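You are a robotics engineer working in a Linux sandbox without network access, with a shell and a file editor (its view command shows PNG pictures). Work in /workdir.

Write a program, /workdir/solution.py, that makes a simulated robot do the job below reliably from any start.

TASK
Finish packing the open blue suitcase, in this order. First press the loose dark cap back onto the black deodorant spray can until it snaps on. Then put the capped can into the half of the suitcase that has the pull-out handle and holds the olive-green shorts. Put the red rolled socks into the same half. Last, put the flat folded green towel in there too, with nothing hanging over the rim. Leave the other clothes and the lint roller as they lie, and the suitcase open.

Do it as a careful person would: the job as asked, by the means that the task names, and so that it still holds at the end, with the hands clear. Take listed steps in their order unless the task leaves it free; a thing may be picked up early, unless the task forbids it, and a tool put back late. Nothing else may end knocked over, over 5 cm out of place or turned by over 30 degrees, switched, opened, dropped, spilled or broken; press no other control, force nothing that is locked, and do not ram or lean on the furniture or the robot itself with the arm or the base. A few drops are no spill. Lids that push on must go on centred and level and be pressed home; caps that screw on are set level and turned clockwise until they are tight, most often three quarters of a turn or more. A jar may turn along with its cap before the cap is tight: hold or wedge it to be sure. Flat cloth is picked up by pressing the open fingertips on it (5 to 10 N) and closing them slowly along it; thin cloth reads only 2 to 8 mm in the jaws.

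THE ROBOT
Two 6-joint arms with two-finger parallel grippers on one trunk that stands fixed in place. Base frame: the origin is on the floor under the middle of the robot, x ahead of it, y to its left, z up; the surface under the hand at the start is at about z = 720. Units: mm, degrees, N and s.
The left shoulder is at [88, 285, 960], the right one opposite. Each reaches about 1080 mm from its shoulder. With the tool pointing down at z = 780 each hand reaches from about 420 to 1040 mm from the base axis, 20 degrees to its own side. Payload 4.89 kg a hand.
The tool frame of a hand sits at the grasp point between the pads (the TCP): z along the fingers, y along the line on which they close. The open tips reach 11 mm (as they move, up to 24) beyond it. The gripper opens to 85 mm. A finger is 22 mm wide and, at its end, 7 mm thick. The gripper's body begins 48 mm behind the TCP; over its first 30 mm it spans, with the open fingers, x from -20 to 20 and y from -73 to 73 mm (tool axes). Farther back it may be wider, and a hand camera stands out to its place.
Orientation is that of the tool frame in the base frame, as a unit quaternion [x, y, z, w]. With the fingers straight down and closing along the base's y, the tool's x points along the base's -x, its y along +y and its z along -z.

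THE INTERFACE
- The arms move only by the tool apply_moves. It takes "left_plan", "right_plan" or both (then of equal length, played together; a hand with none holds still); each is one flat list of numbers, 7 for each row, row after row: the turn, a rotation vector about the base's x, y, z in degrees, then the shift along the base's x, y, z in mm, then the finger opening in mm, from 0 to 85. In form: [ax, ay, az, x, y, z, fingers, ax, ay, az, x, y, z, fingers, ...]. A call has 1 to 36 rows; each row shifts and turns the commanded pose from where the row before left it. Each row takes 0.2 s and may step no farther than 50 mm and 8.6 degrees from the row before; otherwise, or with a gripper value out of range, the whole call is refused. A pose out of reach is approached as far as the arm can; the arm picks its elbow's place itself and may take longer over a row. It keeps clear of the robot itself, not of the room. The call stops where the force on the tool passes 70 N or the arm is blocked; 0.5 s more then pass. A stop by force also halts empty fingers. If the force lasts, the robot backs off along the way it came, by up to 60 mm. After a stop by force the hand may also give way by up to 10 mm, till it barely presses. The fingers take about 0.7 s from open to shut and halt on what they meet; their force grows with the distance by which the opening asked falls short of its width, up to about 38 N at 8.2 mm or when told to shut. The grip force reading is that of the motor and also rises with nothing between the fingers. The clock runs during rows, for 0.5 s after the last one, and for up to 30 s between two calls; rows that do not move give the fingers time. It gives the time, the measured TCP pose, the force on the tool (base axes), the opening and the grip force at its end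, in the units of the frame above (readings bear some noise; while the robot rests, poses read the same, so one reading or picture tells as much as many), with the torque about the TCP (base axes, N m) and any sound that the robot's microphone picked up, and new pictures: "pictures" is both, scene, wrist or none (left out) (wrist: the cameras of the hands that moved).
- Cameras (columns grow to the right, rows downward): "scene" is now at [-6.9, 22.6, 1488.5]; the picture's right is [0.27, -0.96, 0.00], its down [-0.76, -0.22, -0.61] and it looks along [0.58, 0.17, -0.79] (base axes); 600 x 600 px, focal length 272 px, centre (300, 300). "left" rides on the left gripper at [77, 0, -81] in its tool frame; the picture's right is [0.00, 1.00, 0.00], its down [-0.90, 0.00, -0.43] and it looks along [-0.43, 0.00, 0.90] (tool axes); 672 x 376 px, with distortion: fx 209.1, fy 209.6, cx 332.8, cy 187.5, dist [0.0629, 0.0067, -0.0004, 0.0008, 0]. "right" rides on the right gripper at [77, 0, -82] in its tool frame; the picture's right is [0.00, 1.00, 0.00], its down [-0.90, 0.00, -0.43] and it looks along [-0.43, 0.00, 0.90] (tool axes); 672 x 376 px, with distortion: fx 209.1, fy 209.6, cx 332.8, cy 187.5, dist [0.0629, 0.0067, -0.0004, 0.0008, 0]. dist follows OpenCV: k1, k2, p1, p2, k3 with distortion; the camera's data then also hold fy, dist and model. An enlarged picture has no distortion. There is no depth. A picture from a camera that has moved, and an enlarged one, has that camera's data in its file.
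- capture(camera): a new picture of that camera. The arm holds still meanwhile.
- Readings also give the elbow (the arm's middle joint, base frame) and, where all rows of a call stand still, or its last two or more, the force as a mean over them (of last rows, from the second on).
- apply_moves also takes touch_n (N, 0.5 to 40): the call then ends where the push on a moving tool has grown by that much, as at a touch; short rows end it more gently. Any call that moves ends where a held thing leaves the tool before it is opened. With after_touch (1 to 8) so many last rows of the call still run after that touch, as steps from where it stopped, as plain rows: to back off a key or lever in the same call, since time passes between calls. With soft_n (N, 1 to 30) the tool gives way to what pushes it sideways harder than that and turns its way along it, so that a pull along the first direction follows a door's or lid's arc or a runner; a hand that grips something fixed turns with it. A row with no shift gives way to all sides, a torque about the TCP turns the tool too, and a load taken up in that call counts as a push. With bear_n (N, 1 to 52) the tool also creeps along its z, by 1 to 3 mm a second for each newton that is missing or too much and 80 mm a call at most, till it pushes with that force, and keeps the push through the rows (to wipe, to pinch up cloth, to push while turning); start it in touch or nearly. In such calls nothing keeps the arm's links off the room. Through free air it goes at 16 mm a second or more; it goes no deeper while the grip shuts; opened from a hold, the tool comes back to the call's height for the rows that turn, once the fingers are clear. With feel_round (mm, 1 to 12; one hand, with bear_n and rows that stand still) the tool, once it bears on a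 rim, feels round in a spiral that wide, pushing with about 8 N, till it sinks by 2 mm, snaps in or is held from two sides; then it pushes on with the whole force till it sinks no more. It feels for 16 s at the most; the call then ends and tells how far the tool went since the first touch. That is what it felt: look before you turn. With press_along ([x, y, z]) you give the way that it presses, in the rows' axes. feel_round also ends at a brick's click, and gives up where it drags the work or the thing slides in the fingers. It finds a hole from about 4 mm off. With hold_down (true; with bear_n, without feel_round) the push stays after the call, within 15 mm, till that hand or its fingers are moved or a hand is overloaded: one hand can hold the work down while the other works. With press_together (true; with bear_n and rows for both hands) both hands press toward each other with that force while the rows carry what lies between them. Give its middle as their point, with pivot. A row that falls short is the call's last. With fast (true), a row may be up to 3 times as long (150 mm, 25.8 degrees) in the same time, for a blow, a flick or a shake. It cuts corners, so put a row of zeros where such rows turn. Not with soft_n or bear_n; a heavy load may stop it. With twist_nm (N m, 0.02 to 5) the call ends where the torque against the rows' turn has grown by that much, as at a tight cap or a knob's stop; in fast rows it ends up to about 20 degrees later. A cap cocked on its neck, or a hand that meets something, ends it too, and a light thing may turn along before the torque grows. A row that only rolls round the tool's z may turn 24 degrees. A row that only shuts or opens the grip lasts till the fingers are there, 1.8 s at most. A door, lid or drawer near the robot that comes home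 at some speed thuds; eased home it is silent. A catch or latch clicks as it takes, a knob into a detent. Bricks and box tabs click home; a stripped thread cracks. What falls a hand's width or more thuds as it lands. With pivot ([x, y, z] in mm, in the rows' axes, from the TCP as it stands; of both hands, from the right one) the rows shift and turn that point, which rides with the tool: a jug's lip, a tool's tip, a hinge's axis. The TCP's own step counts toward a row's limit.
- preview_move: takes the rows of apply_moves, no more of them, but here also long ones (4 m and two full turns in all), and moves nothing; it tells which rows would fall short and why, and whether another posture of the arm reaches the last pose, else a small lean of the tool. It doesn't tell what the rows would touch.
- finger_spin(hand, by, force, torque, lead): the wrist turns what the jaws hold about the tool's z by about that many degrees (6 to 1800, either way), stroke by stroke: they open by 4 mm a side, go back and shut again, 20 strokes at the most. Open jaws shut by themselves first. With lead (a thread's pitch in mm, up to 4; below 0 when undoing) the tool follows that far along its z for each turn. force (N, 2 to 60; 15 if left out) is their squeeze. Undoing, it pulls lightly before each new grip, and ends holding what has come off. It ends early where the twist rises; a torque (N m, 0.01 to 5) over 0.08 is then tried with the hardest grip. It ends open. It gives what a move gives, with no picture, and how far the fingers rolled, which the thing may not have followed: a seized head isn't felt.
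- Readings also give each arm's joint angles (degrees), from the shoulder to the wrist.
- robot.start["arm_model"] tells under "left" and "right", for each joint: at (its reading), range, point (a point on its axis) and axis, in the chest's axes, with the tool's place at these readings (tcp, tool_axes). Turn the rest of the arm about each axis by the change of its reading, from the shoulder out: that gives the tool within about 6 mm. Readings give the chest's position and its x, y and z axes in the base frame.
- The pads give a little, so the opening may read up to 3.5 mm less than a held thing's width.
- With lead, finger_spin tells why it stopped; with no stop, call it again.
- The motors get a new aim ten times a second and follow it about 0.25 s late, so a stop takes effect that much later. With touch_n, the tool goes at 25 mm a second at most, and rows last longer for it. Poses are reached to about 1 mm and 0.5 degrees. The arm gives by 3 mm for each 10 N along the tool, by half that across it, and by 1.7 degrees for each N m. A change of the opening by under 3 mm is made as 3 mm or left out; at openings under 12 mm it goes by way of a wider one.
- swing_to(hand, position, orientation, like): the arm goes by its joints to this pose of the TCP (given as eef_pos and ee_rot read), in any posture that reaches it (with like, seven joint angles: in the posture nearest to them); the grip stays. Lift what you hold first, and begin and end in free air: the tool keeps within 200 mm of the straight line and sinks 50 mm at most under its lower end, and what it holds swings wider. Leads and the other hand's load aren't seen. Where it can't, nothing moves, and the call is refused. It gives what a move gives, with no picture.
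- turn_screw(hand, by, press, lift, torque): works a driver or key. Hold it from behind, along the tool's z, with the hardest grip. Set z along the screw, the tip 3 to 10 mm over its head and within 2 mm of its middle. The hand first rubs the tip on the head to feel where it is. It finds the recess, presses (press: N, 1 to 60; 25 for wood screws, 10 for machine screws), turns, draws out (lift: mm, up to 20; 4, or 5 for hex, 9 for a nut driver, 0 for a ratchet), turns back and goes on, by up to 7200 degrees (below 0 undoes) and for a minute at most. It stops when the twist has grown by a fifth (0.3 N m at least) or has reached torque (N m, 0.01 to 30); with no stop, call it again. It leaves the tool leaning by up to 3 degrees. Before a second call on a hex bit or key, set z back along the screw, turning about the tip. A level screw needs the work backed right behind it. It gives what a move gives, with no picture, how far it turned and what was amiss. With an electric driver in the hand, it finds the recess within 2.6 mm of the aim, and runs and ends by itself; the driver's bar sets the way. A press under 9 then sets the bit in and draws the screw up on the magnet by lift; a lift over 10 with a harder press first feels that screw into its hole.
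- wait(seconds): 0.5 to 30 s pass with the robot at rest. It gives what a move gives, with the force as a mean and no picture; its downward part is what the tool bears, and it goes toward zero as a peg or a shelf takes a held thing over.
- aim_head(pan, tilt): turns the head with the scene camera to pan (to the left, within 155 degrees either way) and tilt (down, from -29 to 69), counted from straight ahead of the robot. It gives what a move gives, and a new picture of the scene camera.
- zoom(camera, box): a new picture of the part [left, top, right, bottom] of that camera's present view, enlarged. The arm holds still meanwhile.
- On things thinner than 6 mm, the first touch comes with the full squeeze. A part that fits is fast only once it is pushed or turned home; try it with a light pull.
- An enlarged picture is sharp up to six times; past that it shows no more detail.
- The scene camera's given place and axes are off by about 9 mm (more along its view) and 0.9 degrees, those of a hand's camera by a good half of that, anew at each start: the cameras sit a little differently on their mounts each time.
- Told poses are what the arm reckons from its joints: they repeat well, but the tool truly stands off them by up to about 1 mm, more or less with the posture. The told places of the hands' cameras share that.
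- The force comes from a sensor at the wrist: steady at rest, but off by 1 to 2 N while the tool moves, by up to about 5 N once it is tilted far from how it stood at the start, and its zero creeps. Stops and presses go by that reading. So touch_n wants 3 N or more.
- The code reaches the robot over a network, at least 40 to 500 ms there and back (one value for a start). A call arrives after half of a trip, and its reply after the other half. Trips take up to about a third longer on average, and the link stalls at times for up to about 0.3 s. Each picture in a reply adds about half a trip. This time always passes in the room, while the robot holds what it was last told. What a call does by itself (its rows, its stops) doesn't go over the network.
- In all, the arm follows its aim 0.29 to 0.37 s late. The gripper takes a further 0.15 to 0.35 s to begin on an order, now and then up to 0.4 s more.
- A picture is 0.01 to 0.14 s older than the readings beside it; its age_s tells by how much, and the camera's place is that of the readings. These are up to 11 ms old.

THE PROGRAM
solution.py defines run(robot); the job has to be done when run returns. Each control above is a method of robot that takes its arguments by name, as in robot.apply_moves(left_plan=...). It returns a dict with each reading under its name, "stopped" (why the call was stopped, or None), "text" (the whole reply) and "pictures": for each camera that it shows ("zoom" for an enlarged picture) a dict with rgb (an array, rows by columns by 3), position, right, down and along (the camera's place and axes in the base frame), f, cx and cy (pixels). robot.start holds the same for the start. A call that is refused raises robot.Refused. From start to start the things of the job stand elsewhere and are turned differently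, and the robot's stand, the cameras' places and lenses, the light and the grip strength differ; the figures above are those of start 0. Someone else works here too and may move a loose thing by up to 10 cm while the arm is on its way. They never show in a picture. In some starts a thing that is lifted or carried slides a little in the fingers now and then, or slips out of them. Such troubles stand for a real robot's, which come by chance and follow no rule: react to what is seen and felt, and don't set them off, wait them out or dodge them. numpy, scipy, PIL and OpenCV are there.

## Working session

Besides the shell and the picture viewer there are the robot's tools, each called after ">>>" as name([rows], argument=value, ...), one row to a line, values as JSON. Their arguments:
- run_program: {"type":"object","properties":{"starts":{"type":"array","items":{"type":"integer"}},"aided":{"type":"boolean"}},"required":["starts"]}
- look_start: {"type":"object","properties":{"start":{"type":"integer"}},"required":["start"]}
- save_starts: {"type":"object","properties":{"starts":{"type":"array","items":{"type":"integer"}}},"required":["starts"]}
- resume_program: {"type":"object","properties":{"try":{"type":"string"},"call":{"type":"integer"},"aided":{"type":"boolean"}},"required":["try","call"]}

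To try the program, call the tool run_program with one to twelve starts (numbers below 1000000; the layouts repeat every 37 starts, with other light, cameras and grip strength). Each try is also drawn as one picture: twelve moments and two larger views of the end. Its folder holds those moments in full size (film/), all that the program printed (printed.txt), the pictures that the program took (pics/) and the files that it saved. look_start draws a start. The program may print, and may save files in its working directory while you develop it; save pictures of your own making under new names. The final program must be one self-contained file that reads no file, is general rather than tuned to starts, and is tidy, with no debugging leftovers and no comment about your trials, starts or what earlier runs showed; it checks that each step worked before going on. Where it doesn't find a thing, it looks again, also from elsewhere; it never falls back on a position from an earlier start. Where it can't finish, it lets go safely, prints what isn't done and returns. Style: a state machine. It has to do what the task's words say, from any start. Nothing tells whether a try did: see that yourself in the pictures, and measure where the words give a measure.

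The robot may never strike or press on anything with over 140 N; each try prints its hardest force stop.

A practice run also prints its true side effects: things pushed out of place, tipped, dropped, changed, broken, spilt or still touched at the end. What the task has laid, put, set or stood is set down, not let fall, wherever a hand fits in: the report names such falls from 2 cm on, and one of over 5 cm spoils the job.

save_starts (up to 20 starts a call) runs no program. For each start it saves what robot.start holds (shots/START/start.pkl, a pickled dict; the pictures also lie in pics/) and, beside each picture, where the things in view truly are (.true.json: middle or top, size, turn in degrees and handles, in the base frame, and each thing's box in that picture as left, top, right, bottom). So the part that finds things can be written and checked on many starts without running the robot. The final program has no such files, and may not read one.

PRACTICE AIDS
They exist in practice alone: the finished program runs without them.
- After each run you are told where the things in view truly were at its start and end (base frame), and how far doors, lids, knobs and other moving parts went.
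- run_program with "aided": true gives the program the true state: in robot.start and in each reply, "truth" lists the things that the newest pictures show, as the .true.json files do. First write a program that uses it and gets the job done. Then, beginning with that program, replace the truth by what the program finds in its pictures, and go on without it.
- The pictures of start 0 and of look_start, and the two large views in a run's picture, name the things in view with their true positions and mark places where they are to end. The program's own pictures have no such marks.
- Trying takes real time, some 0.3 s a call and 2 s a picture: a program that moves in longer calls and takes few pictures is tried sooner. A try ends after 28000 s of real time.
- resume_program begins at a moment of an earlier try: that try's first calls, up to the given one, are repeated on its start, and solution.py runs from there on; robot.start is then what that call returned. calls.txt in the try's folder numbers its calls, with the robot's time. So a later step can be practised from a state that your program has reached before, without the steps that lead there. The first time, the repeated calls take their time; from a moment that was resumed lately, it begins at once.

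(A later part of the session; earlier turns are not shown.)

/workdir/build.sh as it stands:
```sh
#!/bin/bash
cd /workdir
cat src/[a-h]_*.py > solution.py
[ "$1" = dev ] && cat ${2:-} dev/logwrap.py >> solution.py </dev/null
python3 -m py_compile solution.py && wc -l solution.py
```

```bash
cd /workdir && cat src/g_*.py; cat dev/mkinject.py | head -60; cat dev/logwrap.py
```

```text
# ---------------------------------------------------------------- the job

class State(Enum):
    SURVEY = auto()
    SIZE_UP = auto()
    STAND_CAN = auto()
    PROBE_CAP = auto()
    TURN_CAP = auto()
    TAKE_CAP = auto()
    SEAT_CAP = auto()
    PRESS_CAP = auto()
    PACK_CAN = auto()
    PACK_SOCKS = auto()
    TAKE_TOWEL = auto()
    LAY_TOWEL = auto()
    INSPECT = auto()
    DONE = auto()


# The steps of the job and their states; after a setback a step starts over from its first state.
STEPS = (
    ("look over the table", (State.SURVEY,)),
    ("cap the can and pack it", (State.SIZE_UP, State.STAND_CAN, State.PROBE_CAP, State.TURN_CAP, State.TAKE_CAP,
                                 State.SEAT_CAP, State.PRESS_CAP, State.PACK_CAN)),
    ("pack the socks", (State.PACK_SOCKS,)),
    ("pack the towel", (State.TAKE_TOWEL, State.LAY_TOWEL, State.INSPECT)),
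)
MOST_VISITS = 30                # to one state
MOST_REPEATS = 5                # of one setback, slips aside

CAN_BED, SOCKS_BED, TOWEL_BED = (175.0, -10.0), (180.0, 130.0), 30.0    # along and across the half
CAP_OPENING = 62.0
LEAST_ROOM = 3.0                # round the hand at a grasp


class Job:
    def __init__(self, robot):
        self.link = Link(robot)
        self.eyes = Eyes(self.link)
        self.troubles = Failed, robot.Refused
        self.visits, self.setbacks, self.bumps = Counter(), Counter(), Counter()
        self.move = None
        self.cap_in_doubt = False       # whether it may stand on its head

    def run(self):
        state = State.SURVEY
        while state is not State.DONE:
            step = next(index for index, (_, states) in enumerate(STEPS) if state in states)
            self.visits[state] += 1
            if self.visits[state] > MOST_VISITS or MOST_REPEATS in self.setbacks.values():
                print("Not done:", "; ".join(name for name, _ in STEPS[step:]))
                break
            try:
                state = getattr(self, state.name.lower())()
            except self.troubles as trouble:
                print(f"{state.name}: {trouble}")
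                if isinstance(trouble, Slipped):
                    self.eyes.lose(trouble.name, trouble.place)
                else:
                    self.setbacks[state, str(trouble)] += 1
                self.cap_in_doubt = state is not State.SURVEY
                self.safely(self.free_hand)
                state = STEPS[step][1][0]
        self.safely(self.link.park)

    def safely(self, action):
        try:
            action()
        except self.troubles as trouble:
            print(trouble)

    def free_hand(self):
        """Sets down what the working hand still holds, opens it and lifts it clear."""
        arm = self.link.arm
        if arm.holding:
            self.safely(lambda: self.put(*self.move.grasp))
        if arm.width < OPEN - 20.0:
            arm.let_go(arm.width + 15.0)
        arm.go(at_height(arm.place, max(arm.place[2], TRAVEL_Z)), step=25.0)

    # Touching things, taking them and putting them down.

    def planner(self, name):
        """A planner that keeps the hand off all but the named thing."""
        others = [thing for other, thing in self.eyes.seen.items() if other not in (name, "towel")]
        return Planner(self.link.arms, self.eyes.half, sum((thing.posts() for thing in others), self.eyes.clutter))

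    def touch(self, name, way=np.zeros(3)):
        """Lowers the shut fingertips on a thing's top, set to draw it this way; tells whether the top is felt."""
        thing = self.eyes.seen[name]
        spot = Thing(thing.top + tip_reach(0.0) * UP - 7.0 * way, UP if thing.upright else way)
        move = self.planner(name).move(spot, [Grip(0.0, 0.0 if spot.upright else 90.0)], [spot])
        arm = self.link.use(move.arm)
        arm.fingers(0.0)
        arm.travel(spot.centre + 35.0 * UP, move.grasp[1])
        return arm.feel_to(spot.centre - 14.0 * UP, 3.5, 4.0)

    def make_room(self, name):
        """Draws a thing away from what hems it in, with the fingertips on its top."""
        thing, planner = self.eyes.seen[name], self.planner(name)
        turns = (90, 270) if name == "cap" and not thing.upright else range(0, 360, 30)
        way = max((heading(azimuth(thing.axis) + turn) for turn in turns),
                  key=lambda way: planner.room_round(thing.shifted(20.0 * way)))
        if not self.touch(name, way):
            raise Failed(f"the top of the {name} was not felt")
        arm = self.link.arm
        arm.drag(42.0 * way, 5.0)
        arm.go(arm.place + 40.0 * UP, step=20.0)
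        self.eyes.find(name)

    def close_in(self, name, grips, goals):
        """Brings the open fingers round a thing, looking again on the way; after a bump it wants more room."""
        for attempt in range(7):
            thing = self.eyes.seen[name]
            self.move = self.planner(name).move(thing, grips, goals or [thing])
            wanted = LEAST_ROOM + 5.0 * self.bumps[name] if attempt < 2 else -1.0
            if self.move.room < wanted and not (name == "can" and thing.upright):
                self.make_room(name)
                continue
            place, axes = self.move.grasp
            arm, near = self.link.use(self.move.arm), approach(place, axes)
            arm.opening = self.move.grip.opening
            arm.travel(at_height(near, max(near[2] + 80.0, TRAVEL_Z - 25.0)), axes)
            if self.eyes.check(name, 110.0) > 6.0:
                continue
            if not arm.feel_to(near, 4.0):
                if self.eyes.check(name) > 6.0:
                    continue
                place = place + at_height(self.eyes.seen[name].centre - thing.centre, 0.0)
                for force in (4.0, 8.0):
                    if not arm.feel_to(place, force) or np.linalg.norm(arm.place - place) < 10.0:
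                        return
            self.bumps[name] += 1
            raise Failed(f"the hand met something beside the {name}")
        raise Failed(f"the hand could not get round the {name}")

    def pick(self, name, grips, goals=None):
        """Grips a thing so that it can be put down at one of the goals, and lifts it, away from the table's edge."""
        self.close_in(name, grips, goals)
        arm, half, thing = self.link.arm, self.eyes.half, self.eyes.seen[name]
        width, squeeze = 2.0 * thing.shape.radius, 6.0 if thing.shape is CAP else 15.0
        arm.fingers(width - squeeze)
        if not width - 5.0 < arm.width < width + 6.0:
            raise Failed(f"the fingers did not close round the {name}")
        arm.holding = (name, width - 0.78 * squeeze)
        self.move.grasp = (arm.place, self.move.grasp[1])
        if arm.feel_to(arm.place + 35.0 * UP, 8.0):
            arm.go(self.move.grasp[0])
            arm.let_go(self.move.grip.opening)
            raise Failed(f"the {name} does not come free")
        inward = 110.0 * heading(half.yaw)
        if half.local(thing.centre)[0] > -200.0 or self.planner(name).room_round(thing.shifted(inward)) < 12.0:
            inward[:] = 0.0
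        height = max(TRAVEL_Z, RIM_Z + 95.0 + thing.top[2] - thing.centre[2])
        arm.go(at_height(arm.place + inward, height), step=30.0)

    def put(self, place, axes):
        """Carries the held thing to a pose, turning it over the suitcase if it can; sets it down and backs off."""
        arm, half = self.link.arm, self.eyes.half
        turn_at = next((spot for spot in np.linspace(arm.place, at_height(place, arm.place[2]), 30)
                        if half.holds(spot, 90.0) and min(arm.ease(spot, arm.axes), arm.ease(spot, axes)) > 10.0),
                       arm.place)
        arm.follow([(turn_at, None), (at_height(turn_at, max(turn_at[2] - 50.0, TRAVEL_Z)), axes)], 35.0)
        arm.travel(place + 100.0 * UP, axes, step=30.0)
        if not arm.feel_to(place - 30.0 * UP, 4.5):
            raise Failed("nothing was felt to set it down on")
        if arm.place[2] > place[2] + 12.0:
            arm.feel_to(place, 10.0)
        arm.let_go(min(self.move.grip.opening, arm.width + 20.0))
        near = approach(arm.place, axes)
        arm.follow([(near, None), (at_height(near, max(near[2], TRAVEL_Z)), None)], 25.0)

    def transfer(self, name, grips, goals):
        """Takes a thing to one of the goals and gives it as it is seen there."""
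        if not goals:
            raise Failed(f"there is no free place for the {name}")
        self.pick(name, grips, goals)
        self.put(*self.move.release)
        self.eyes.seen[name] = self.move.goal
        return self.eyes.find(name)

    def stays_put(self, name, state):
        """Whether a thing that this state has failed to lay in its bed, time and again, lies in the half anyway."""
        failures = sum(count for (where, _), count in self.setbacks.items() if where is state)
        return failures >= MOST_REPEATS - 2 and self.eyes.half.holds(self.eyes.seen[name].spine())

    # The states; each gives the next one.

    def survey(self):
        self.eyes.survey()
        return State.SIZE_UP

    def size_up(self):
        can = self.eyes.find("can")
        if can.shape is CAPPED_CAN:
            self.eyes.seen.pop("cap", None)
            if self.link.snapped:
                return State.PACK_CAN
        if not can.upright:
            return State.STAND_CAN
        if can.shape is CAPPED_CAN:
            return State.PRESS_CAP
        cap = self.eyes.find("cap")
        self.link.heard.clear()
        if not cap.upright:
            return State.TURN_CAP
        return State.PROBE_CAP if self.cap_in_doubt else State.TAKE_CAP

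    def stand_can(self):
        can = self.eyes.seen["can"]
        places = self.eyes.free_places(can.centre)
        goals = [Thing(place + can.shape.length / 2.0 * UP, UP, can.shape) for place in places]
        grips = [Grip(opening, slant, -10.0, short) for opening, short in ((75.0, 3.0), (62.0, 10.0))
                 for slant in (65.0, 50.0)]
        if not self.transfer("can", grips, goals).upright:
            raise Failed("the can did not stay standing")
        return State.SIZE_UP

    def probe_cap(self):
        cap = self.eyes.seen["cap"]
        closed = self.touch("cap")
        self.link.arm.go(self.link.arm.place + 60.0 * UP, step=20.0)
        cap.axis, self.cap_in_doubt = UP if closed else -UP, False
        return State.TAKE_CAP if closed else State.TURN_CAP

    def turn_cap(self):
        """Stands a lying cap up, or lays down one that stands on its head."""
        cap = self.eyes.seen["cap"]
        places = self.eyes.free_places(cap.centre)
        if cap.upright:
            goals = [Thing(place + RADIUS * UP, heading(way), CAP) for place in places for way in range(0, 360, 45)]
        else:
            goals = [Thing(place + CAP_HEIGHT / 2.0 * UP, UP, CAP) for place in places]
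        grips = [Grip(CAP_OPENING, slant + 90.0 * cap.upright, 0.0, 7.0) for slant in (60.0, 50.0, 68.0)]
        if goals and not cap.upright and self.planner("cap").move(cap, grips, goals).room < 0.0:
            cap.axis = -cap.axis
        self.cap_in_doubt = True
        self.transfer("cap", grips, goals)
        return State.SIZE_UP

    def take_cap(self):
        grips = [Grip(CAP_OPENING, slant, 8.5) for slant in (0.0, -14.0, -26.0)]
        self.pick("cap", grips)
        return State.SEAT_CAP

    def seat_cap(self):
        arm, (grasp, axes) = self.move.arm, self.move.grasp
        can = self.eyes.find("can")
        if not (can.upright and can.shape is BARE_CAN):
            raise Failed("the can no longer stands ready")
        grip_height = grasp[2] - self.eyes.half.floor(self.eyes.seen["cap"].centre)
        seat = can.centre + (BODY_HEIGHT - BARE_HEIGHT / 2.0 + grip_height) * UP
        self.link.use(arm).travel(seat + 70.0 * UP, axes)
        arm.settle(seat + 65.0 * UP, axes)
        touched = arm.feel_to(seat - 10.0 * UP, 3.5, 4.0)
        if not self.link.snapped and not (touched and arm.place[2] - seat[2] < 11.0):
            arm.go(seat + 80.0 * UP, step=15.0)
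            raise Failed("the cap did not come down on its seat")
        arm.let_go(CAP_OPENING + 8.0)
        arm.go(seat + 75.0 * UP, step=25.0)
        return State.PRESS_CAP

    def press_cap(self):
        can = self.eyes.find("can")
        if not (can.upright and can.shape is CAPPED_CAN):
            raise Failed("the cap does not sit on the can")
        if not self.touch("can"):
            raise Failed("the cap's top was not felt")
        arm = self.link.arm
        for force in (10.0, 20.0, 30.0, 41.0, 52.0):
            if not self.link.snapped:
                arm.bear(force, 7)
        arm.go(arm.place + 45.0 * UP, step=15.0)
        if not self.link.snapped:
            raise Failed("the cap did not snap on")
        return State.SIZE_UP

    def pack_can(self):
        if self.stays_put("can", State.PACK_CAN):
            return State.PACK_SOCKS
        if self.eyes.seen["can"].upright:
            grips = [Grip(OPEN, slant) for slant in (65.0, 55.0, 45.0)]
        else:
            grips = [Grip(opening, slant, 0.0, short) for opening, short in ((75.0, 2.0), (62.0, 10.0))
                     for slant in (90.0, -90.0)]
        can = self.transfer("can", grips, self.planner("can").beds(CAPPED_CAN, *CAN_BED, CAPPED_HEIGHT / 2.0))
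        if not (self.link.snapped and can.shape is CAPPED_CAN and self.eyes.half.holds(can.spine())):
            raise Failed("the can does not lie capped in the suitcase")
        return State.PACK_SOCKS

    def pack_socks(self):
        self.eyes.find("socks")
        if self.stays_put("socks", State.PACK_SOCKS):
            return State.TAKE_TOWEL
        grips = [Grip(80.0, slant) for slant in (90.0, 75.0, 105.0)]
        socks = self.transfer("socks", grips, self.planner("socks").beds(SOCKS, *SOCKS_BED))
        if not self.eyes.half.holds(socks.spine()):
            raise Failed("the socks do not lie in the suitcase")
        return State.TAKE_TOWEL

    def take_towel(self):
        towel = self.eyes.find("towel")
        by_edge = towel.flat and self.visits[State.TAKE_TOWEL] <= 3
        place, axes = self.over_towel_edge() if by_edge else self.over_towel_middle()
        arm = self.link.arm
        arm.feel_to(place, 4.0, 3.0)
        arm.bear(9.0 if by_edge else 6.0, 4, list(range(52, -1, -4)) + [0] * 4)
        self.link.call("wait", seconds=0.8)
        if arm.width < (6.3 if by_edge else 2.0):
            raise Failed("the fingers did not pinch enough of the towel")
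        arm.holding = ("towel", 1.2)
        self.move = Move(arm, Grip(45.0), (arm.place, axes))
        middle = self.eyes.seen["towel"].centre if by_edge else place
        arm.follow([(at_height(place + 0.2 * (middle - place), arm.place[2] + 100.0), None),
                    (at_height(middle, 1150.0), tool_axes(180.0))], 25.0)
        return State.LAY_TOWEL

    def over_towel_edge(self):
        """Brings the fingers astride the flat towel's outer short edge, to catch both layers; gives their pose."""
        arm = self.link.arm
        for _ in range(4):
            towel = self.eyes.seen["towel"]
            outward = towel.axis * math.copysign(1.0, towel.axis[1] * arm.side)
            place = towel.centre + (TOWEL_SIZE[0] / 2.0 - 18.0) * outward
            axes = turned(np.cross(outward, UP), -9.0) @ tool_axes(azimuth(outward) + 90.0 * arm.side)
            arm.opening = 56.0
            arm.travel(place + 110.0 * UP, axes)
            if self.eyes.check("towel") < 8.0:
                arm.go(place + 45.0 * UP, axes)
                return place, axes
        raise Failed("the towel does not stay in one place")

    def over_towel_middle(self):
        """Brings the fingers over the rumpled towel, clear of the walls and the packed things; gives their pose."""
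        towel, half, planner = self.eyes.seen["towel"], self.eyes.half, self.planner("towel")
        places = towel.places[::11]
        cover = (np.linalg.norm(places[:, None] - places, axis=-1) < 40.0).mean(axis=1)
        gaps = half.level_gap(places, planner.posts) - 30.0 * (half.floor(places) == SHORTS_Z)
        off_middle = np.linalg.norm(places - towel.centre, axis=1)
        place = places[(cover / cover.max() + np.minimum(gaps / 50.0, 1.0) - off_middle / 600.0).argmax()]
        spot = Thing(at_height(place, half.floor(place) + 20.0), UP)
        move = planner.move(spot, [Grip(56.0)], [spot])
        arm = self.link.use(move.arm)
        arm.opening = move.grip.opening
        arm.travel(at_height(place, RIM_Z + 50.0), move.grasp[1])
        return spot.centre - 15.0 * UP, move.grasp[1]

    def lay_towel(self):
        """Lets the hanging towel's end down on the half's far side and lays it out toward the arm's own side."""
        arm, half = self.link.arm, self.eyes.half

        def point(across, z):
            return half.point(TOWEL_BED, arm.side * across, z)

        upright = tool_axes(180.0)
        reaching = turned(heading(180.0 + 20.0 * arm.side), 25.0 * arm.side) @ upright
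        lined_up = point(np.clip(arm.side * half.local(arm.place)[1], 0.0, 400.0), 1180.0)
        arm.follow([(lined_up, None), (point(-115.0, 1160.0), reaching)], 35.0)
        arm.follow([(point(-125.0, 1062.0), None), (point(-80.0, 1000.0), None), (point(20.0, 888.0), upright),
                    (point(70.0, 837.0), None)], 15.0)
        arm.feel_to(point(122.0, 785.0), 6.0)
        arm.let_go(45.0)
        arm.go(at_height(arm.place, TRAVEL_Z))
        self.eyes.lose("towel", point(0.0, 0.0))
        return State.INSPECT

    def inspect(self):
        picture = self.eyes.overview()
        half = self.eyes.half
        towel = patch(picture, "green", half.point(0.0, 0.0), 400.0)
        if area(towel) < 8000.0 or not half.holds(towel, -3.0):
            raise Failed("the towel does not lie wholly within the rim")
        return State.DONE


def run(robot):
    Job(robot).run()
"""python3 dev/mkinject.py "{start: [(state, nth holding move, share), ...]}" -> tmp/inject.py"""
import sys,pickle
plans=eval(sys.argv[1]); keyed={}
for st,plan in plans.items():
    s=pickle.load(open(f'/workdir/shots/{st}/start.pkl','rb')); keyed[tuple(round(v) for v in list(s['left_eef_pos'])+list(s['right_eef_pos']))]=plan
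open('/workdir/tmp/inject.py','w').write(f'''

_PLANS = {keyed!r}
_play = Arm._play; _todo = None; _count = Counter()
def _inject(self, rows, **options):
    global _todo
    if _todo is None:
        s = self.link.robot.start; here = np.array(list(s['left_eef_pos']) + list(s['right_eef_pos']))
        key = min(_PLANS, key=lambda k: np.abs(here - k).sum()); _todo = list(_PLANS[key]) if np.abs(here - key).sum() < 6 else []
    if not self.holding: _count.clear()
    elif _todo and STATE[0] == _todo[0][0]:
        _count[STATE[0]] += 1
        if _count[STATE[0]] > _todo[0][1]:
            k = max(1, round(_todo.pop(0)[2] * len(rows))); _play(self, rows[:k], **options); print('DROP at', self.place.round().tolist(), end=' ')
            return _play(self, [[0.0] * 6 + [min(85.0, self.opening + 35.0)]] * 7 + [[0.0] * 6 + [self.opening]] * 5)
    return _play(self, rows, **options)
Arm._play = _inject
''')


import json as _json, traceback as _tb, time as _time
_SHORT = {'deodorant can': 'can', 'lid': 'cap', 'clean rolled socks': 'socks', 'folded towel': 'towel'}
class _Logged:
    def __init__(s, robot):
        s.r = robot; s.start = robot.start; s.Refused = robot.Refused; s.n = 0; s.f = open('log.jsonl', 'w'); s.known = {}; s.t = 0; s.put('start', {}, robot.start)
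    def put(s, name, kw, r):
        d = {k: v for k, v in r.items() if k not in ('pictures', 'text', 'arm_model')}
        d.update(n=s.n, call=name, kw={k: (v if not k.endswith('plan') else len(v) // 7) for k, v in kw.items()}, pics=list(r.get('pictures') or {}),
                 heard=[l for l in r['text'].splitlines() if l.startswith('heard')], state=STATE[0], notes=NOTES[:])
        del NOTES[:]; s.t = r.get('t', s.t)
        for t in r.get('truth') or []: s.known[_SHORT.get(t['name'], t['name'])] = t
        s.f.write(_json.dumps(d, default=lambda o: np.asarray(o).tolist()) + '\n'); s.f.flush()
    def __getattr__(s, name):
        def f(**kw):
            r = getattr(s.r, name)(**kw); s.n += 1; s.put(name, kw, r); return r
        return f
STATE = ['']; NOTES = []
_run = run
def run(robot):
    L = _Logged(robot)
    for name in dir(Job):
        fn = getattr(Job, name)
        if name.upper() in State.__members__:
            def wrap(fn=fn, name=name):
                def g(self):
                    STATE[0] = name
                    try: return fn(self)
                    except Exception as e:
                        NOTES.append(f'! {type(e).__name__} {e}'); print('call', L.n, 't', L.t, end=' '); raise
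                return g
            setattr(Job, name, wrap())
    def desc(name, t):
        if t is None: return 'None'
        k = L.known.get(name); sh = {id(BARE_CAN): 'bare', id(CAPPED_CAN): 'capped', id(CAP): 'cap', id(CAN_TOP): 'top'}.get(id(t.shape), '')
        return f"{sh} {t.centre.round(1).tolist()} {('up' if t.axis[2] > 0 else 'down') if t.upright else round(azimuth(t.axis))}{' flat' * int(getattr(t, 'flat', 0))}" + (f" err {(t.centre - k['centre']).round(1).tolist()}" if k else '')
    _best = best
    def best_(picture, things, least):
        sc = sorted((fit(picture, t) for t in things), reverse=True); NOTES.append('best ' + ' '.join(f'{v:.2f}' for v in sc[:2])); return _best(picture, things, least)
    globals()['best'] = best_
    _spot = Eyes.spot
    def spot(self, name, camera, place, reach):
        t = _spot(self, name, camera, place, reach); NOTES.append(f'spot {name} {camera.name} {desc(name, t)}'); return t
    Eyes.spot = spot
    _check = Eyes.check
    def check(self, name, *a):
        d = _check(self, name, *a); NOTES.append(f'check {name} {d:.1f} {desc(name, self.seen[name])}')
        if d > 20: print('moved', name, round(d), 'call', L.n)
        return d
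    Eyes.check = check
    _move = Planner.move
    def move(self, *a):
        m = _move(self, *a); NOTES.append(f'plan {m.arm.name} o{m.grip.opening} sl{m.grip.slant} room {m.room:.0f} z {m.grasp[1][:, 2].round(2).tolist()} goal {m.goal.centre.round().tolist()}'); return m
    Planner.move = move
    _cal = HandCamera.calibrate
    def cal(self, half, can):
        c = _cal(self, half, can); NOTES.append(f"calib {self.error.round(2).tolist()} {desc('can', Thing(c, UP))}"); return c
    HandCamera.calibrate = cal
    t0 = _time.process_time()
    try: _run(L)
    finally:
        L.n += 1; L.put('end', {}, {'text': ''}); print('end', STATE[0], 't', L.t, 'calls', L.n, 'cpu', round(_time.process_time() - t0))
```

```bash
cd /workdir && cat > tmp/inject.py <<'EOF'

_product = product
def product(a, b): return _product((False,), b)
EOF
./build.sh dev tmp/inject.py && grep -n "product(" solution.py
```

```text
1529 solution.py
938:        for by_head, place in product((True, False), self.TABLE_VIEWS):
1466:def product(a, b): return _product((False,), b)
```

>>> run_program(starts=[2016,2046,2051], aided=true)

```text
start 2016: the program ran to its end; ended at 245 s after 109 calls; force stops 0; side effects: none; picture: runs/035_start2016/film.png
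truly, at the start (base frame, mm): deodorant can middle [240.0, 181.0, 797.0], turned 174.0 degrees; suitcase middle [511.0, -84.0, 780.0], turned -90.0 degrees; clean rolled socks middle [700.0, 170.0, 748.0]; folded towel middle [352.0, 700.0, 725.0], its own corners [[457.0, 851.0, 723.0], [449.0, 849.0, 729.0], [450.0, 551.0, 728.0], [453.0, 553.0, 723.0]], 53% lying open; baggage label middle [528.0, 117.0, 816.0], its own corners [[497.0, 116.0, 794.0], [568.0, 119.0, 798.0], [537.0, 117.0, 829.0], [514.0, 117.0, 835.0]], 24% lying open; dirt-bike t-shirt middle [539.0, 377.0, 726.0], its own corners (two of the hem, then the upper outer ends) [[229.0, 322.0, 731.0], [228.0, 319.0, 727.0], [728.0, 345.0, 725.0], [708.0, 472.0, 732.0]], the middle of its top edge [808.0, 423.0, 722.0], 51% lying open; suitcase pull handle middle [407.0, -98.0, 734.0], slid to 0.0 (shut 0.0, open 400.0); olive shorts middle [331.0, -56.0, 770.0], its own corners (two of the hem, then the upper outer ends) [[258.0, 61.0, 792.0], [258.0, -157.0, 756.0], [416.0, -134.0, 747.0], [373.0, 76.0, 747.0]], the middle of its top edge [374.0, -55.0, 747.0], 27% lying open; grey lint roller roll middle [532.0, 263.0, 748.0], turned to -0.7 degrees (shut 0.0, open 360.0); lint roller middle [456.0, 258.0, 745.0], turned -86.0 degrees; back left castor middle [802.0, 61.0, 754.0], turned to 2.2 degrees (shut 0.0, open 360.0); back left wheel middle [822.0, 51.0, 754.0], turned to -0.0 degrees (shut 0.0, open 360.0); flower-print t-shirt middle [716.0, 710.0, 739.0], its own corners (two of the hem, then the upper outer ends) [[741.0, 747.0, 727.0], [588.0, 786.0, 761.0], [625.0, 667.0, 742.0], [873.0, 737.0, 732.0]], the middle of its top edge [860.0, 647.0, 722.0], 22% lying open; lid middle [350.0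, 160.0, 741.0], turned -90.0 degrees
truly, at the end (base frame, mm): deodorant can middle [684.0, -112.0, 770.0], turned 0.0 degrees; suitcase middle [511.0, -84.0, 780.0], turned -90.0 degrees; clean rolled socks middle [691.0, 33.0, 774.0]; folded towel middle [537.0, -79.0, 761.0], its own corners [[636.0, 6.0, 749.0], [616.0, -4.0, 755.0], [634.0, -214.0, 757.0], [473.0, -149.0, 749.0]], 36% lying open; lock-side suitcase hook middle [355.0, -710.0, 815.0], turned to 90.0 degrees (shut 0.0, open 90.0); suitcase lid middle [512.0, -503.0, 750.0], turned to 180.0 degrees (shut 0.0, open 180.0); wheel-side suitcase hook middle [710.0, -710.0, 815.0], turned to 90.0 degrees (shut 0.0, open 90.0)
truly, parts that move: suitcase pull handle slides from 0 (shut) to 400 (open) mm: 0 at the start, 0 to 0 on the way, 0 at the end; grey lint roller roll turns from 0 (shut) to 360 (open) degrees: -0.7 at the start, -0.7 to -0.7 on the way, -0.7 at the end; back left castor turns from 0 (shut) to 360 (open) degrees: 2.2 at the start, 2.2 to 2.4 on the way, 2.4 at the end; back left wheel turns from 0 (shut) to 360 (open) degrees: -0 at the start, -0 to -0 on the way, -0 at the end; suitcase lid turns from 0 (shut) to 180 (open) degrees: 180 at the start, 180 to 180 on the way, 180 at the end; pull handle release button slides from 0 (shut) to 4 (open) mm: -0 at the start, -0 to -0 on the way, -0 at the end; first lock dial turns from 0 (shut) to 324 (open) degrees: 144 at the start, 144 to 144 on the way, 144 at the end; second lock dial turns from 0 (shut) to 324 (open) degrees: 72 at the start, 72 to 72 on the way, 72 at the end
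end inspect t 244.7 calls 110 cpu 12

start 2046: the program ran to its end; ended at 276 s after 120 calls; force stops 0; side effects: none; picture: runs/035_start2046/film.png
truly, at the start (base frame, mm): deodorant can middle [285.0, 89.0, 797.0], turned 4.0 degrees; suitcase middle [561.0, -184.0, 780.0], turned -90.0 degrees; clean rolled socks middle [750.0, 70.0, 748.0]; folded towel middle [402.0, 600.0, 725.0], its own corners [[507.0, 751.0, 723.0], [499.0, 749.0, 729.0], [500.0, 451.0, 728.0], [503.0, 453.0, 723.0]], 53% lying open; dirt-bike t-shirt middle [589.0, 277.0, 726.0], its own corners (two of the hem, then the upper outer ends) [[279.0, 222.0, 731.0], [278.0, 219.0, 727.0], [778.0, 245.0, 725.0], [758.0, 372.0, 732.0]], the middle of its top edge [858.0, 323.0, 722.0], 51% lying open; baggage label middle [578.0, 17.0, 816.0], its own corners [[547.0, 16.0, 794.0], [618.0, 19.0, 798.0], [587.0, 17.0, 829.0], [564.0, 17.0, 835.0]], 24% lying open; suitcase pull handle middle [457.0, -198.0, 734.0], slid to 0.0 (shut 0.0, open 400.0); grey lint roller roll middle [582.0, 163.0, 748.0], turned to -0.7 degrees (shut 0.0, open 360.0); olive shorts middle [381.0, -156.0, 770.0], its own corners (two of the hem, then the upper outer ends) [[308.0, -39.0, 792.0], [308.0, -257.0, 756.0], [466.0, -234.0, 747.0], [423.0, -24.0, 747.0]], the middle of its top edge [424.0, -155.0, 747.0], 27% lying open; lint roller middle [505.0, 158.0, 745.0], turned -86.0 degrees; back left castor middle [852.0, -39.0, 754.0], turned to 2.2 degrees (shut 0.0, open 360.0)
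truly, at the end (base frame, mm): deodorant can middle [747.0, -212.0, 770.0], turned 180.0 degrees; suitcase middle [561.0, -184.0, 780.0], turned -90.0 degrees; clean rolled socks middle [744.0, -65.0, 774.0]; folded towel middle [586.0, -186.0, 758.0], its own corners [[693.0, -54.0, 749.0], [642.0, -33.0, 750.0], [656.0, -296.0, 774.0], [646.0, -260.0, 749.0]], 44% lying open; lock-side suitcase hook middle [405.0, -810.0, 815.0], turned to 90.0 degrees (shut 0.0, open 90.0); suitcase lid middle [562.0, -603.0, 750.0], turned to 180.0 degrees (shut 0.0, open 180.0)
truly, parts that move: suitcase pull handle slides from 0 (shut) to 400 (open) mm: 0 at the start, 0 to 0 on the way, 0 at the end; grey lint roller roll turns from 0 (shut) to 360 (open) degrees: -0.7 at the start, -0.7 to -0.7 on the way, -0.7 at the end; back left castor turns from 0 (shut) to 360 (open) degrees: 2.2 at the start, 2.2 to 2.4 on the way, 2.4 at the end; suitcase lid turns from 0 (shut) to 180 (open) degrees: 180 at the start, 180 to 180 on the way, 180 at the end; pull handle release button slides from 0 (shut) to 4 (open) mm: -0 at the start, -0 to -0 on the way, -0 at the end; first lock dial turns from 0 (shut) to 324 (open) degrees: 144 at the start, 144 to 144 on the way, 144 at the end; second lock dial turns from 0 (shut) to 324 (open) degrees: 72 at the start, 72 to 72 on the way, 72 at the end; third lock dial turns from 0 (shut) to 324 (open) degrees: 252 at the start, 252 to 252 on the way, 252 at the end
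call 97 t 219.8 TAKE_TOWEL: the fingers did not pinch enough of the towel
end inspect t 276.3 calls 121 cpu 12

start 2051: the program ran to its end; ended at 264 s after 106 calls; force stops 0; side effects: none; picture: runs/035_start2051/film.png
truly, at the start (base frame, mm): deodorant can middle [327.0, 141.0, 797.0], turned 82.0 degrees; suitcase middle [561.0, -134.0, 780.0], turned -90.0 degrees; clean rolled socks middle [750.0, 120.0, 748.0]; folded towel middle [402.0, 650.0, 725.0], its own corners [[507.0, 801.0, 723.0], [499.0, 799.0, 729.0], [500.0, 501.0, 728.0], [503.0, 503.0, 723.0]], 53% lying open; baggage label middle [578.0, 67.0, 816.0], its own corners [[547.0, 66.0, 794.0], [618.0, 69.0, 798.0], [587.0, 67.0, 829.0], [564.0, 67.0, 835.0]], 24% lying open; suitcase pull handle middle [457.0, -148.0, 734.0], slid to 0.0 (shut 0.0, open 400.0); dirt-bike t-shirt middle [589.0, 327.0, 726.0], its own corners (two of the hem, then the upper outer ends) [[279.0, 272.0, 731.0], [278.0, 269.0, 727.0], [778.0, 295.0, 725.0], [758.0, 422.0, 732.0]], the middle of its top edge [858.0, 373.0, 722.0], 51% lying open; olive shorts middle [381.0, -106.0, 770.0], its own corners (two of the hem, then the upper outer ends) [[308.0, 11.0, 792.0], [308.0, -207.0, 756.0], [466.0, -184.0, 747.0], [423.0, 26.0, 747.0]], the middle of its top edge [424.0, -105.0, 747.0], 27% lying open; grey lint roller roll middle [582.0, 213.0, 748.0], turned to -0.7 degrees (shut 0.0, open 360.0); lint roller middle [505.0, 208.0, 745.0], turned -86.0 degrees; flower-print t-shirt middle [766.0, 660.0, 739.0], its own corners (two of the hem, then the upper outer ends) [[791.0, 697.0, 727.0], [638.0, 736.0, 761.0], [675.0, 617.0, 742.0], [923.0, 687.0, 732.0]], the middle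 of its top edge [910.0, 597.0, 722.0], 22% lying open; back left castor middle [852.0, 11.0, 754.0], turned to 2.2 degrees (shut 0.0, open 360.0)
truly, at the end (base frame, mm): deodorant can middle [739.0, -164.0, 770.0], turned 0.0 degrees; suitcase middle [561.0, -134.0, 780.0], turned -90.0 degrees; clean rolled socks middle [743.0, -22.0, 774.0]; folded towel middle [581.0, -127.0, 760.0], its own corners [[653.0, -4.0, 749.0], [686.0, 4.0, 749.0], [646.0, -163.0, 749.0], [612.0, -224.0, 749.0]], 39% lying open; lock-side suitcase hook middle [405.0, -760.0, 815.0], turned to 90.0 degrees (shut 0.0, open 90.0); suitcase lid middle [562.0, -553.0, 750.0], turned to 180.0 degrees (shut 0.0, open 180.0)
truly, parts that move: suitcase pull handle slides from 0 (shut) to 400 (open) mm: 0 at the start, 0 to 0 on the way, 0 at the end; grey lint roller roll turns from 0 (shut) to 360 (open) degrees: -0.7 at the start, -0.7 to -0.7 on the way, -0.7 at the end; back left castor turns from 0 (shut) to 360 (open) degrees: 2.2 at the start, 2.2 to 2.3 on the way, 2.3 at the end; suitcase lid turns from 0 (shut) to 180 (open) degrees: 180 at the start, 180 to 180 on the way, 180 at the end; pull handle release button slides from 0 (shut) to 4 (open) mm: -0 at the start, -0 to -0 on the way, -0 at the end; first lock dial turns from 0 (shut) to 324 (open) degrees: 144 at the start, 144 to 144 on the way, 144 at the end; second lock dial turns from 0 (shut) to 324 (open) degrees: 72 at the start, 72 to 72 on the way, 72 at the end; third lock dial turns from 0 (shut) to 324 (open) degrees: 252 at the start, 252 to 252 on the way, 252 at the end
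end inspect t 264.2 calls 107 cpu 11
```

```bash
cd /workdir && ./build.sh && tail -5 solution.py && awk 'length > 120' solution.py | wc -l && grep -n -i -E "truth|open\(|pickle|debug|start [0-9]" solution.py; python3 -m pyflakes solution.py 2>&1 | head; cp solution.py tmp/solution_036.py
```

```text
1463 solution.py
        return State.DONE


def run(robot):
    Job(robot).run()
0
python3.13: No module named pyflakes
```

>>> run_program(starts=[1045,1046,1047,1048,1049,1050,1051,1052,1053,1054,1055,1056])

```text
start 1045: the program ran to its end; ended at 259 s after 102 calls; force stops 0; side effects: none; picture: runs/036_start1045/film.png
truly, at the start (base frame, mm): deodorant can middle [227.0, 74.0, 797.0], turned 113.0 degrees; suitcase middle [511.0, -184.0, 780.0], turned -90.0 degrees; clean rolled socks middle [700.0, 70.0, 748.0]; folded towel middle [352.0, 600.0, 725.0], its own corners [[457.0, 751.0, 723.0], [449.0, 749.0, 729.0], [450.0, 451.0, 728.0], [453.0, 453.0, 723.0]], 53% lying open; back right wheel middle [822.0, -345.0, 754.0], turned to 0.0 degrees (shut 0.0, open 360.0); grey lint roller roll middle [532.0, 163.0, 748.0], turned to -0.7 degrees (shut 0.0, open 360.0); baggage label middle [528.0, 17.0, 816.0], its own corners [[497.0, 16.0, 794.0], [568.0, 19.0, 798.0], [537.0, 17.0, 829.0], [514.0, 17.0, 835.0]], 24% lying open; lid inner wheel middle [822.0, -455.0, 754.0], turned to 0.0 degrees (shut 0.0, open 360.0); dirt-bike t-shirt middle [539.0, 277.0, 726.0], its own corners (two of the hem, then the upper outer ends) [[229.0, 222.0, 731.0], [228.0, 219.0, 727.0], [728.0, 245.0, 725.0], [708.0, 372.0, 732.0]], the middle of its top edge [808.0, 323.0, 722.0], 51% lying open; lint roller middle [455.0, 158.0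, 745.0], turned -86.0 degrees; suitcase lid middle [512.0, -603.0, 750.0], turned to 180.0 degrees (shut 0.0, open 180.0); lid middle [350.0, 60.0, 741.0], turned -90.0 degrees; back left wheel middle [822.0, -49.0, 754.0], turned to -0.0 degrees (shut 0.0, open 360.0); back left castor middle [802.0, -39.0, 754.0], turned to 2.2 degrees (shut 0.0, open 360.0)
truly, at the end (base frame, mm): deodorant can middle [684.0, -211.0, 770.0], turned 0.0 degrees; suitcase middle [511.0, -184.0, 780.0], turned -90.0 degrees; clean rolled socks middle [690.0, -67.0, 774.0]; folded towel middle [546.0, -190.0, 758.0], its own corners [[516.0, -78.0, 749.0], [534.0, -64.0, 749.0], [668.0, -281.0, 749.0], [617.0, -283.0, 749.0]], 40% lying open; lock-side suitcase hook middle [355.0, -810.0, 815.0], turned to 90.0 degrees (shut 0.0, open 90.0); suitcase lid middle [512.0, -603.0, 750.0], turned to 180.0 degrees (shut 0.0, open 180.0); trousers middle [718.0, 710.0, 769.0], its own corners (two of the hem, then the upper outer ends) [[580.0, 572.0, 786.0], [757.0, 538.0, 801.0], [800.0, 746.0, 740.0], [599.0, 842.0, 735.0]], the middle of its top edge [750.0, 784.0, 769.0], 21% lying open
truly, parts that move: back right wheel turns from 0 (shut) to 360 (open) degrees: 0 at the start, 0 to 0 on the way, 0 at the end; grey lint roller roll turns from 0 (shut) to 360 (open) degrees: -0.7 at the start, -0.7 to -0.7 on the way, -0.7 at the end; lid inner wheel turns from 0 (shut) to 360 (open) degrees: 0 at the start, 0 to 0 on the way, 0 at the end; suitcase lid turns from 0 (shut) to 180 (open) degrees: 180 at the start, 180 to 180 on the way, 180 at the end; back left wheel turns from 0 (shut) to 360 (open) degrees: -0 at the start, -0 to -0 on the way, -0 at the end; back left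 castor turns from 0 (shut) to 360 (open) degrees: 2.2 at the start, 2.2 to 2.4 on the way, 2.4 at the end; pull handle release button slides from 0 (shut) to 4 (open) mm: -0 at the start, -0 to -0 on the way, -0 at the end; suitcase pull handle slides from 0 (shut) to 400 (open) mm: 0 at the start, 0 to 0 on the way, 0 at the end

start 1046: the program ran to its end; ended at 231 s after 104 calls; force stops 0; side effects: none; picture: runs/036_start1046/film.png
truly, at the start (base frame, mm): deodorant can middle [345.0, 131.0, 797.0], turned 53.0 degrees; suitcase middle [612.0, -134.0, 780.0], turned -90.0 degrees; clean rolled socks middle [800.0, 120.0, 748.0]; folded towel middle [452.0, 650.0, 725.0], its own corners [[557.0, 802.0, 723.0], [549.0, 799.0, 729.0], [550.0, 501.0, 728.0], [553.0, 503.0, 723.0]], 53% lying open; olive shorts middle [431.0, -106.0, 770.0], its own corners (two of the hem, then the upper outer ends) [[358.0, 11.0, 792.0], [358.0, -207.0, 756.0], [516.0, -184.0, 747.0], [473.0, 26.0, 747.0]], the middle of its top edge [474.0, -105.0, 747.0], 27% lying open; third lock dial middle [457.0, 52.0, 782.0], turned to 252.0 degrees (shut 0.0, open 324.0); second lock dial middle [442.0, 52.0, 782.0], turned to 72.0 degrees (shut 0.0, open 324.0); first lock dial middle [428.0, 52.0, 782.0], turned to 144.0 degrees (shut 0.0, open 324.0); baggage label middle [628.0, 68.0, 816.0], its own corners [[597.0, 67.0, 794.0], [668.0, 69.0, 798.0], [637.0, 68.0, 829.0], [614.0, 67.0, 835.0]], 24% lying open; suitcase pull handle middle [507.0, -148.0, 734.0], slid to 0.0 (shut 0.0, open 400.0); grey lint roller roll middle [632.0, 213.0, 748.0], turned to -0.7 degrees (shut 0.0, open 360.0); dirt-bike t-shirt middle [639.0, 327.0, 726.0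], its own corners (two of the hem, then the upper outer ends) [[329.0, 272.0, 731.0], [328.0, 269.0, 727.0], [828.0, 295.0, 725.0], [808.0, 422.0, 732.0]], the middle of its top edge [908.0, 374.0, 722.0], 51% lying open; lint roller middle [555.0, 208.0, 745.0], turned -86.0 degrees; pull handle release button middle [325.0, -148.0, 734.0], slid to -0.0 (shut 0.0, open 4.0); lid middle [450.0, 110.0, 741.0], turned -90.0 degrees
truly, at the end (base frame, mm): deodorant can middle [788.0, -163.0, 770.0], turned 179.0 degrees; suitcase middle [612.0, -134.0, 780.0], turned -90.0 degrees; clean rolled socks middle [793.0, -20.0, 774.0]; folded towel middle [627.0, -130.0, 758.0], its own corners [[694.0, -89.0, 749.0], [738.0, 12.0, 749.0], [728.0, -168.0, 749.0], [596.0, -200.0, 749.0]], 43% lying open; lock-side suitcase hook middle [455.0, -760.0, 815.0], turned to 90.0 degrees (shut 0.0, open 90.0); suitcase lid middle [612.0, -553.0, 750.0], turned to 180.0 degrees (shut 0.0, open 180.0)
truly, parts that move: third lock dial turns from 0 (shut) to 324 (open) degrees: 252 at the start, 252 to 252 on the way, 252 at the end; second lock dial turns from 0 (shut) to 324 (open) degrees: 72 at the start, 72 to 72 on the way, 72 at the end; first lock dial turns from 0 (shut) to 324 (open) degrees: 144 at the start, 144 to 144 on the way, 144 at the end; suitcase pull handle slides from 0 (shut) to 400 (open) mm: 0 at the start, 0 to 0 on the way, 0 at the end; grey lint roller roll turns from 0 (shut) to 360 (open) degrees: -0.7 at the start, -0.7 to -0.7 on the way, -0.7 at the end; pull handle release button slides from 0 (shut) to 4 (open) mm: -0 at the start, -0 to -0 on the way, -0 at the end; suitcase lid turns from 0 (shut) to 180 (open) degrees: 180 at the start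, 180 to 180 on the way, 180 at the end; back left castor turns from 0 (shut) to 360 (open) degrees: 2.2 at the start, 2.2 to 2.3 on the way, 2.3 at the end

start 1047: the program ran to its end; ended at 228 s after 105 calls; force stops 0; side effects: none; picture: runs/036_start1047/film.png
truly, at the start (base frame, mm): deodorant can middle [285.0, 89.0, 797.0], turned 4.0 degrees; suitcase middle [562.0, -184.0, 780.0], turned -90.0 degrees; clean rolled socks middle [750.0, 70.0, 748.0]; folded towel middle [402.0, 600.0, 725.0], its own corners [[507.0, 752.0, 723.0], [499.0, 749.0, 729.0], [500.0, 451.0, 728.0], [503.0, 453.0, 723.0]], 53% lying open; baggage label middle [578.0, 18.0, 816.0], its own corners [[547.0, 17.0, 794.0], [618.0, 19.0, 798.0], [587.0, 18.0, 829.0], [564.0, 17.0, 835.0]], 24% lying open; olive shorts middle [381.0, -156.0, 770.0], its own corners (two of the hem, then the upper outer ends) [[308.0, -39.0, 792.0], [308.0, -257.0, 756.0], [466.0, -234.0, 747.0], [423.0, -24.0, 747.0]], the middle of its top edge [424.0, -155.0, 747.0], 27% lying open; suitcase pull handle middle [457.0, -198.0, 734.0], slid to 0.0 (shut 0.0, open 400.0); dirt-bike t-shirt middle [589.0, 277.0, 726.0], its own corners (two of the hem, then the upper outer ends) [[279.0, 222.0, 731.0], [278.0, 219.0, 727.0], [778.0, 245.0, 725.0], [758.0, 372.0, 732.0]], the middle of its top edge [858.0, 324.0, 722.0], 51% lying open; flower-print t-shirt middle [766.0, 611.0, 739.0], its own corners (two of the hem, then the upper outer ends) [[791.0, 647.0, 727.0], [638.0, 686.0, 761.0], [675.0, 567.0, 742.0], [923.0, 637.0, 732.0]], the middle of its top edge [910.0, 547.0, 722.0], 22% lying open; grey lint roller roll middle [582.0, 163.0, 748.0], turned to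 -0.7 degrees (shut 0.0, open 360.0); lid middle [400.0, 60.0, 741.0], turned -90.0 degrees; pull handle release button middle [275.0, -198.0, 734.0], slid to -0.0 (shut 0.0, open 4.0); trousers middle [768.0, 710.0, 769.0], its own corners (two of the hem, then the upper outer ends) [[630.0, 572.0, 786.0], [807.0, 538.0, 801.0], [849.0, 747.0, 740.0], [649.0, 842.0, 735.0]], the middle of its top edge [800.0, 784.0, 769.0], 21% lying open; lint roller middle [505.0, 158.0, 745.0], turned -86.0 degrees
truly, at the end (base frame, mm): deodorant can middle [738.0, -213.0, 770.0], turned 180.0 degrees; suitcase middle [562.0, -184.0, 780.0], turned -90.0 degrees; clean rolled socks middle [742.0, -66.0, 774.0]; folded towel middle [585.0, -187.0, 757.0], its own corners [[679.0, -103.0, 749.0], [637.0, -85.0, 749.0], [702.0, -319.0, 749.0], [619.0, -319.0, 749.0]], 46% lying open; lock-side suitcase hook middle [405.0, -810.0, 815.0], turned to 90.0 degrees (shut 0.0, open 90.0); suitcase lid middle [562.0, -603.0, 750.0], turned to 180.0 degrees (shut 0.0, open 180.0)
truly, parts that move: suitcase pull handle slides from 0 (shut) to 400 (open) mm: 0 at the start, 0 to 0 on the way, 0 at the end; grey lint roller roll turns from 0 (shut) to 360 (open) degrees: -0.7 at the start, -0.7 to -0.7 on the way, -0.7 at the end; pull handle release button slides from 0 (shut) to 4 (open) mm: -0 at the start, -0 to -0 on the way, -0 at the end; suitcase lid turns from 0 (shut) to 180 (open) degrees: 180 at the start, 180 to 180 on the way, 180 at the end; first lock dial turns from 0 (shut) to 324 (open) degrees: 144 at the start, 144 to 144 on the way, 144 at the end; second lock dial turns from 0 (shut) to 324 (open) degrees: 72 at the start, 72 to 72 on the way, 72 at the end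; third lock dial turns from 0 (shut) to 324 (open) degrees: 252 at the start, 252 to 252 on the way, 252 at the end; back left castor turns from 0 (shut) to 360 (open) degrees: 2.2 at the start, 2.2 to 2.3 on the way, 2.3 at the end

start 1048: the program ran to its end; ended at 244 s after 112 calls; force stops 0; side effects: none; picture: runs/036_start1048/film.png
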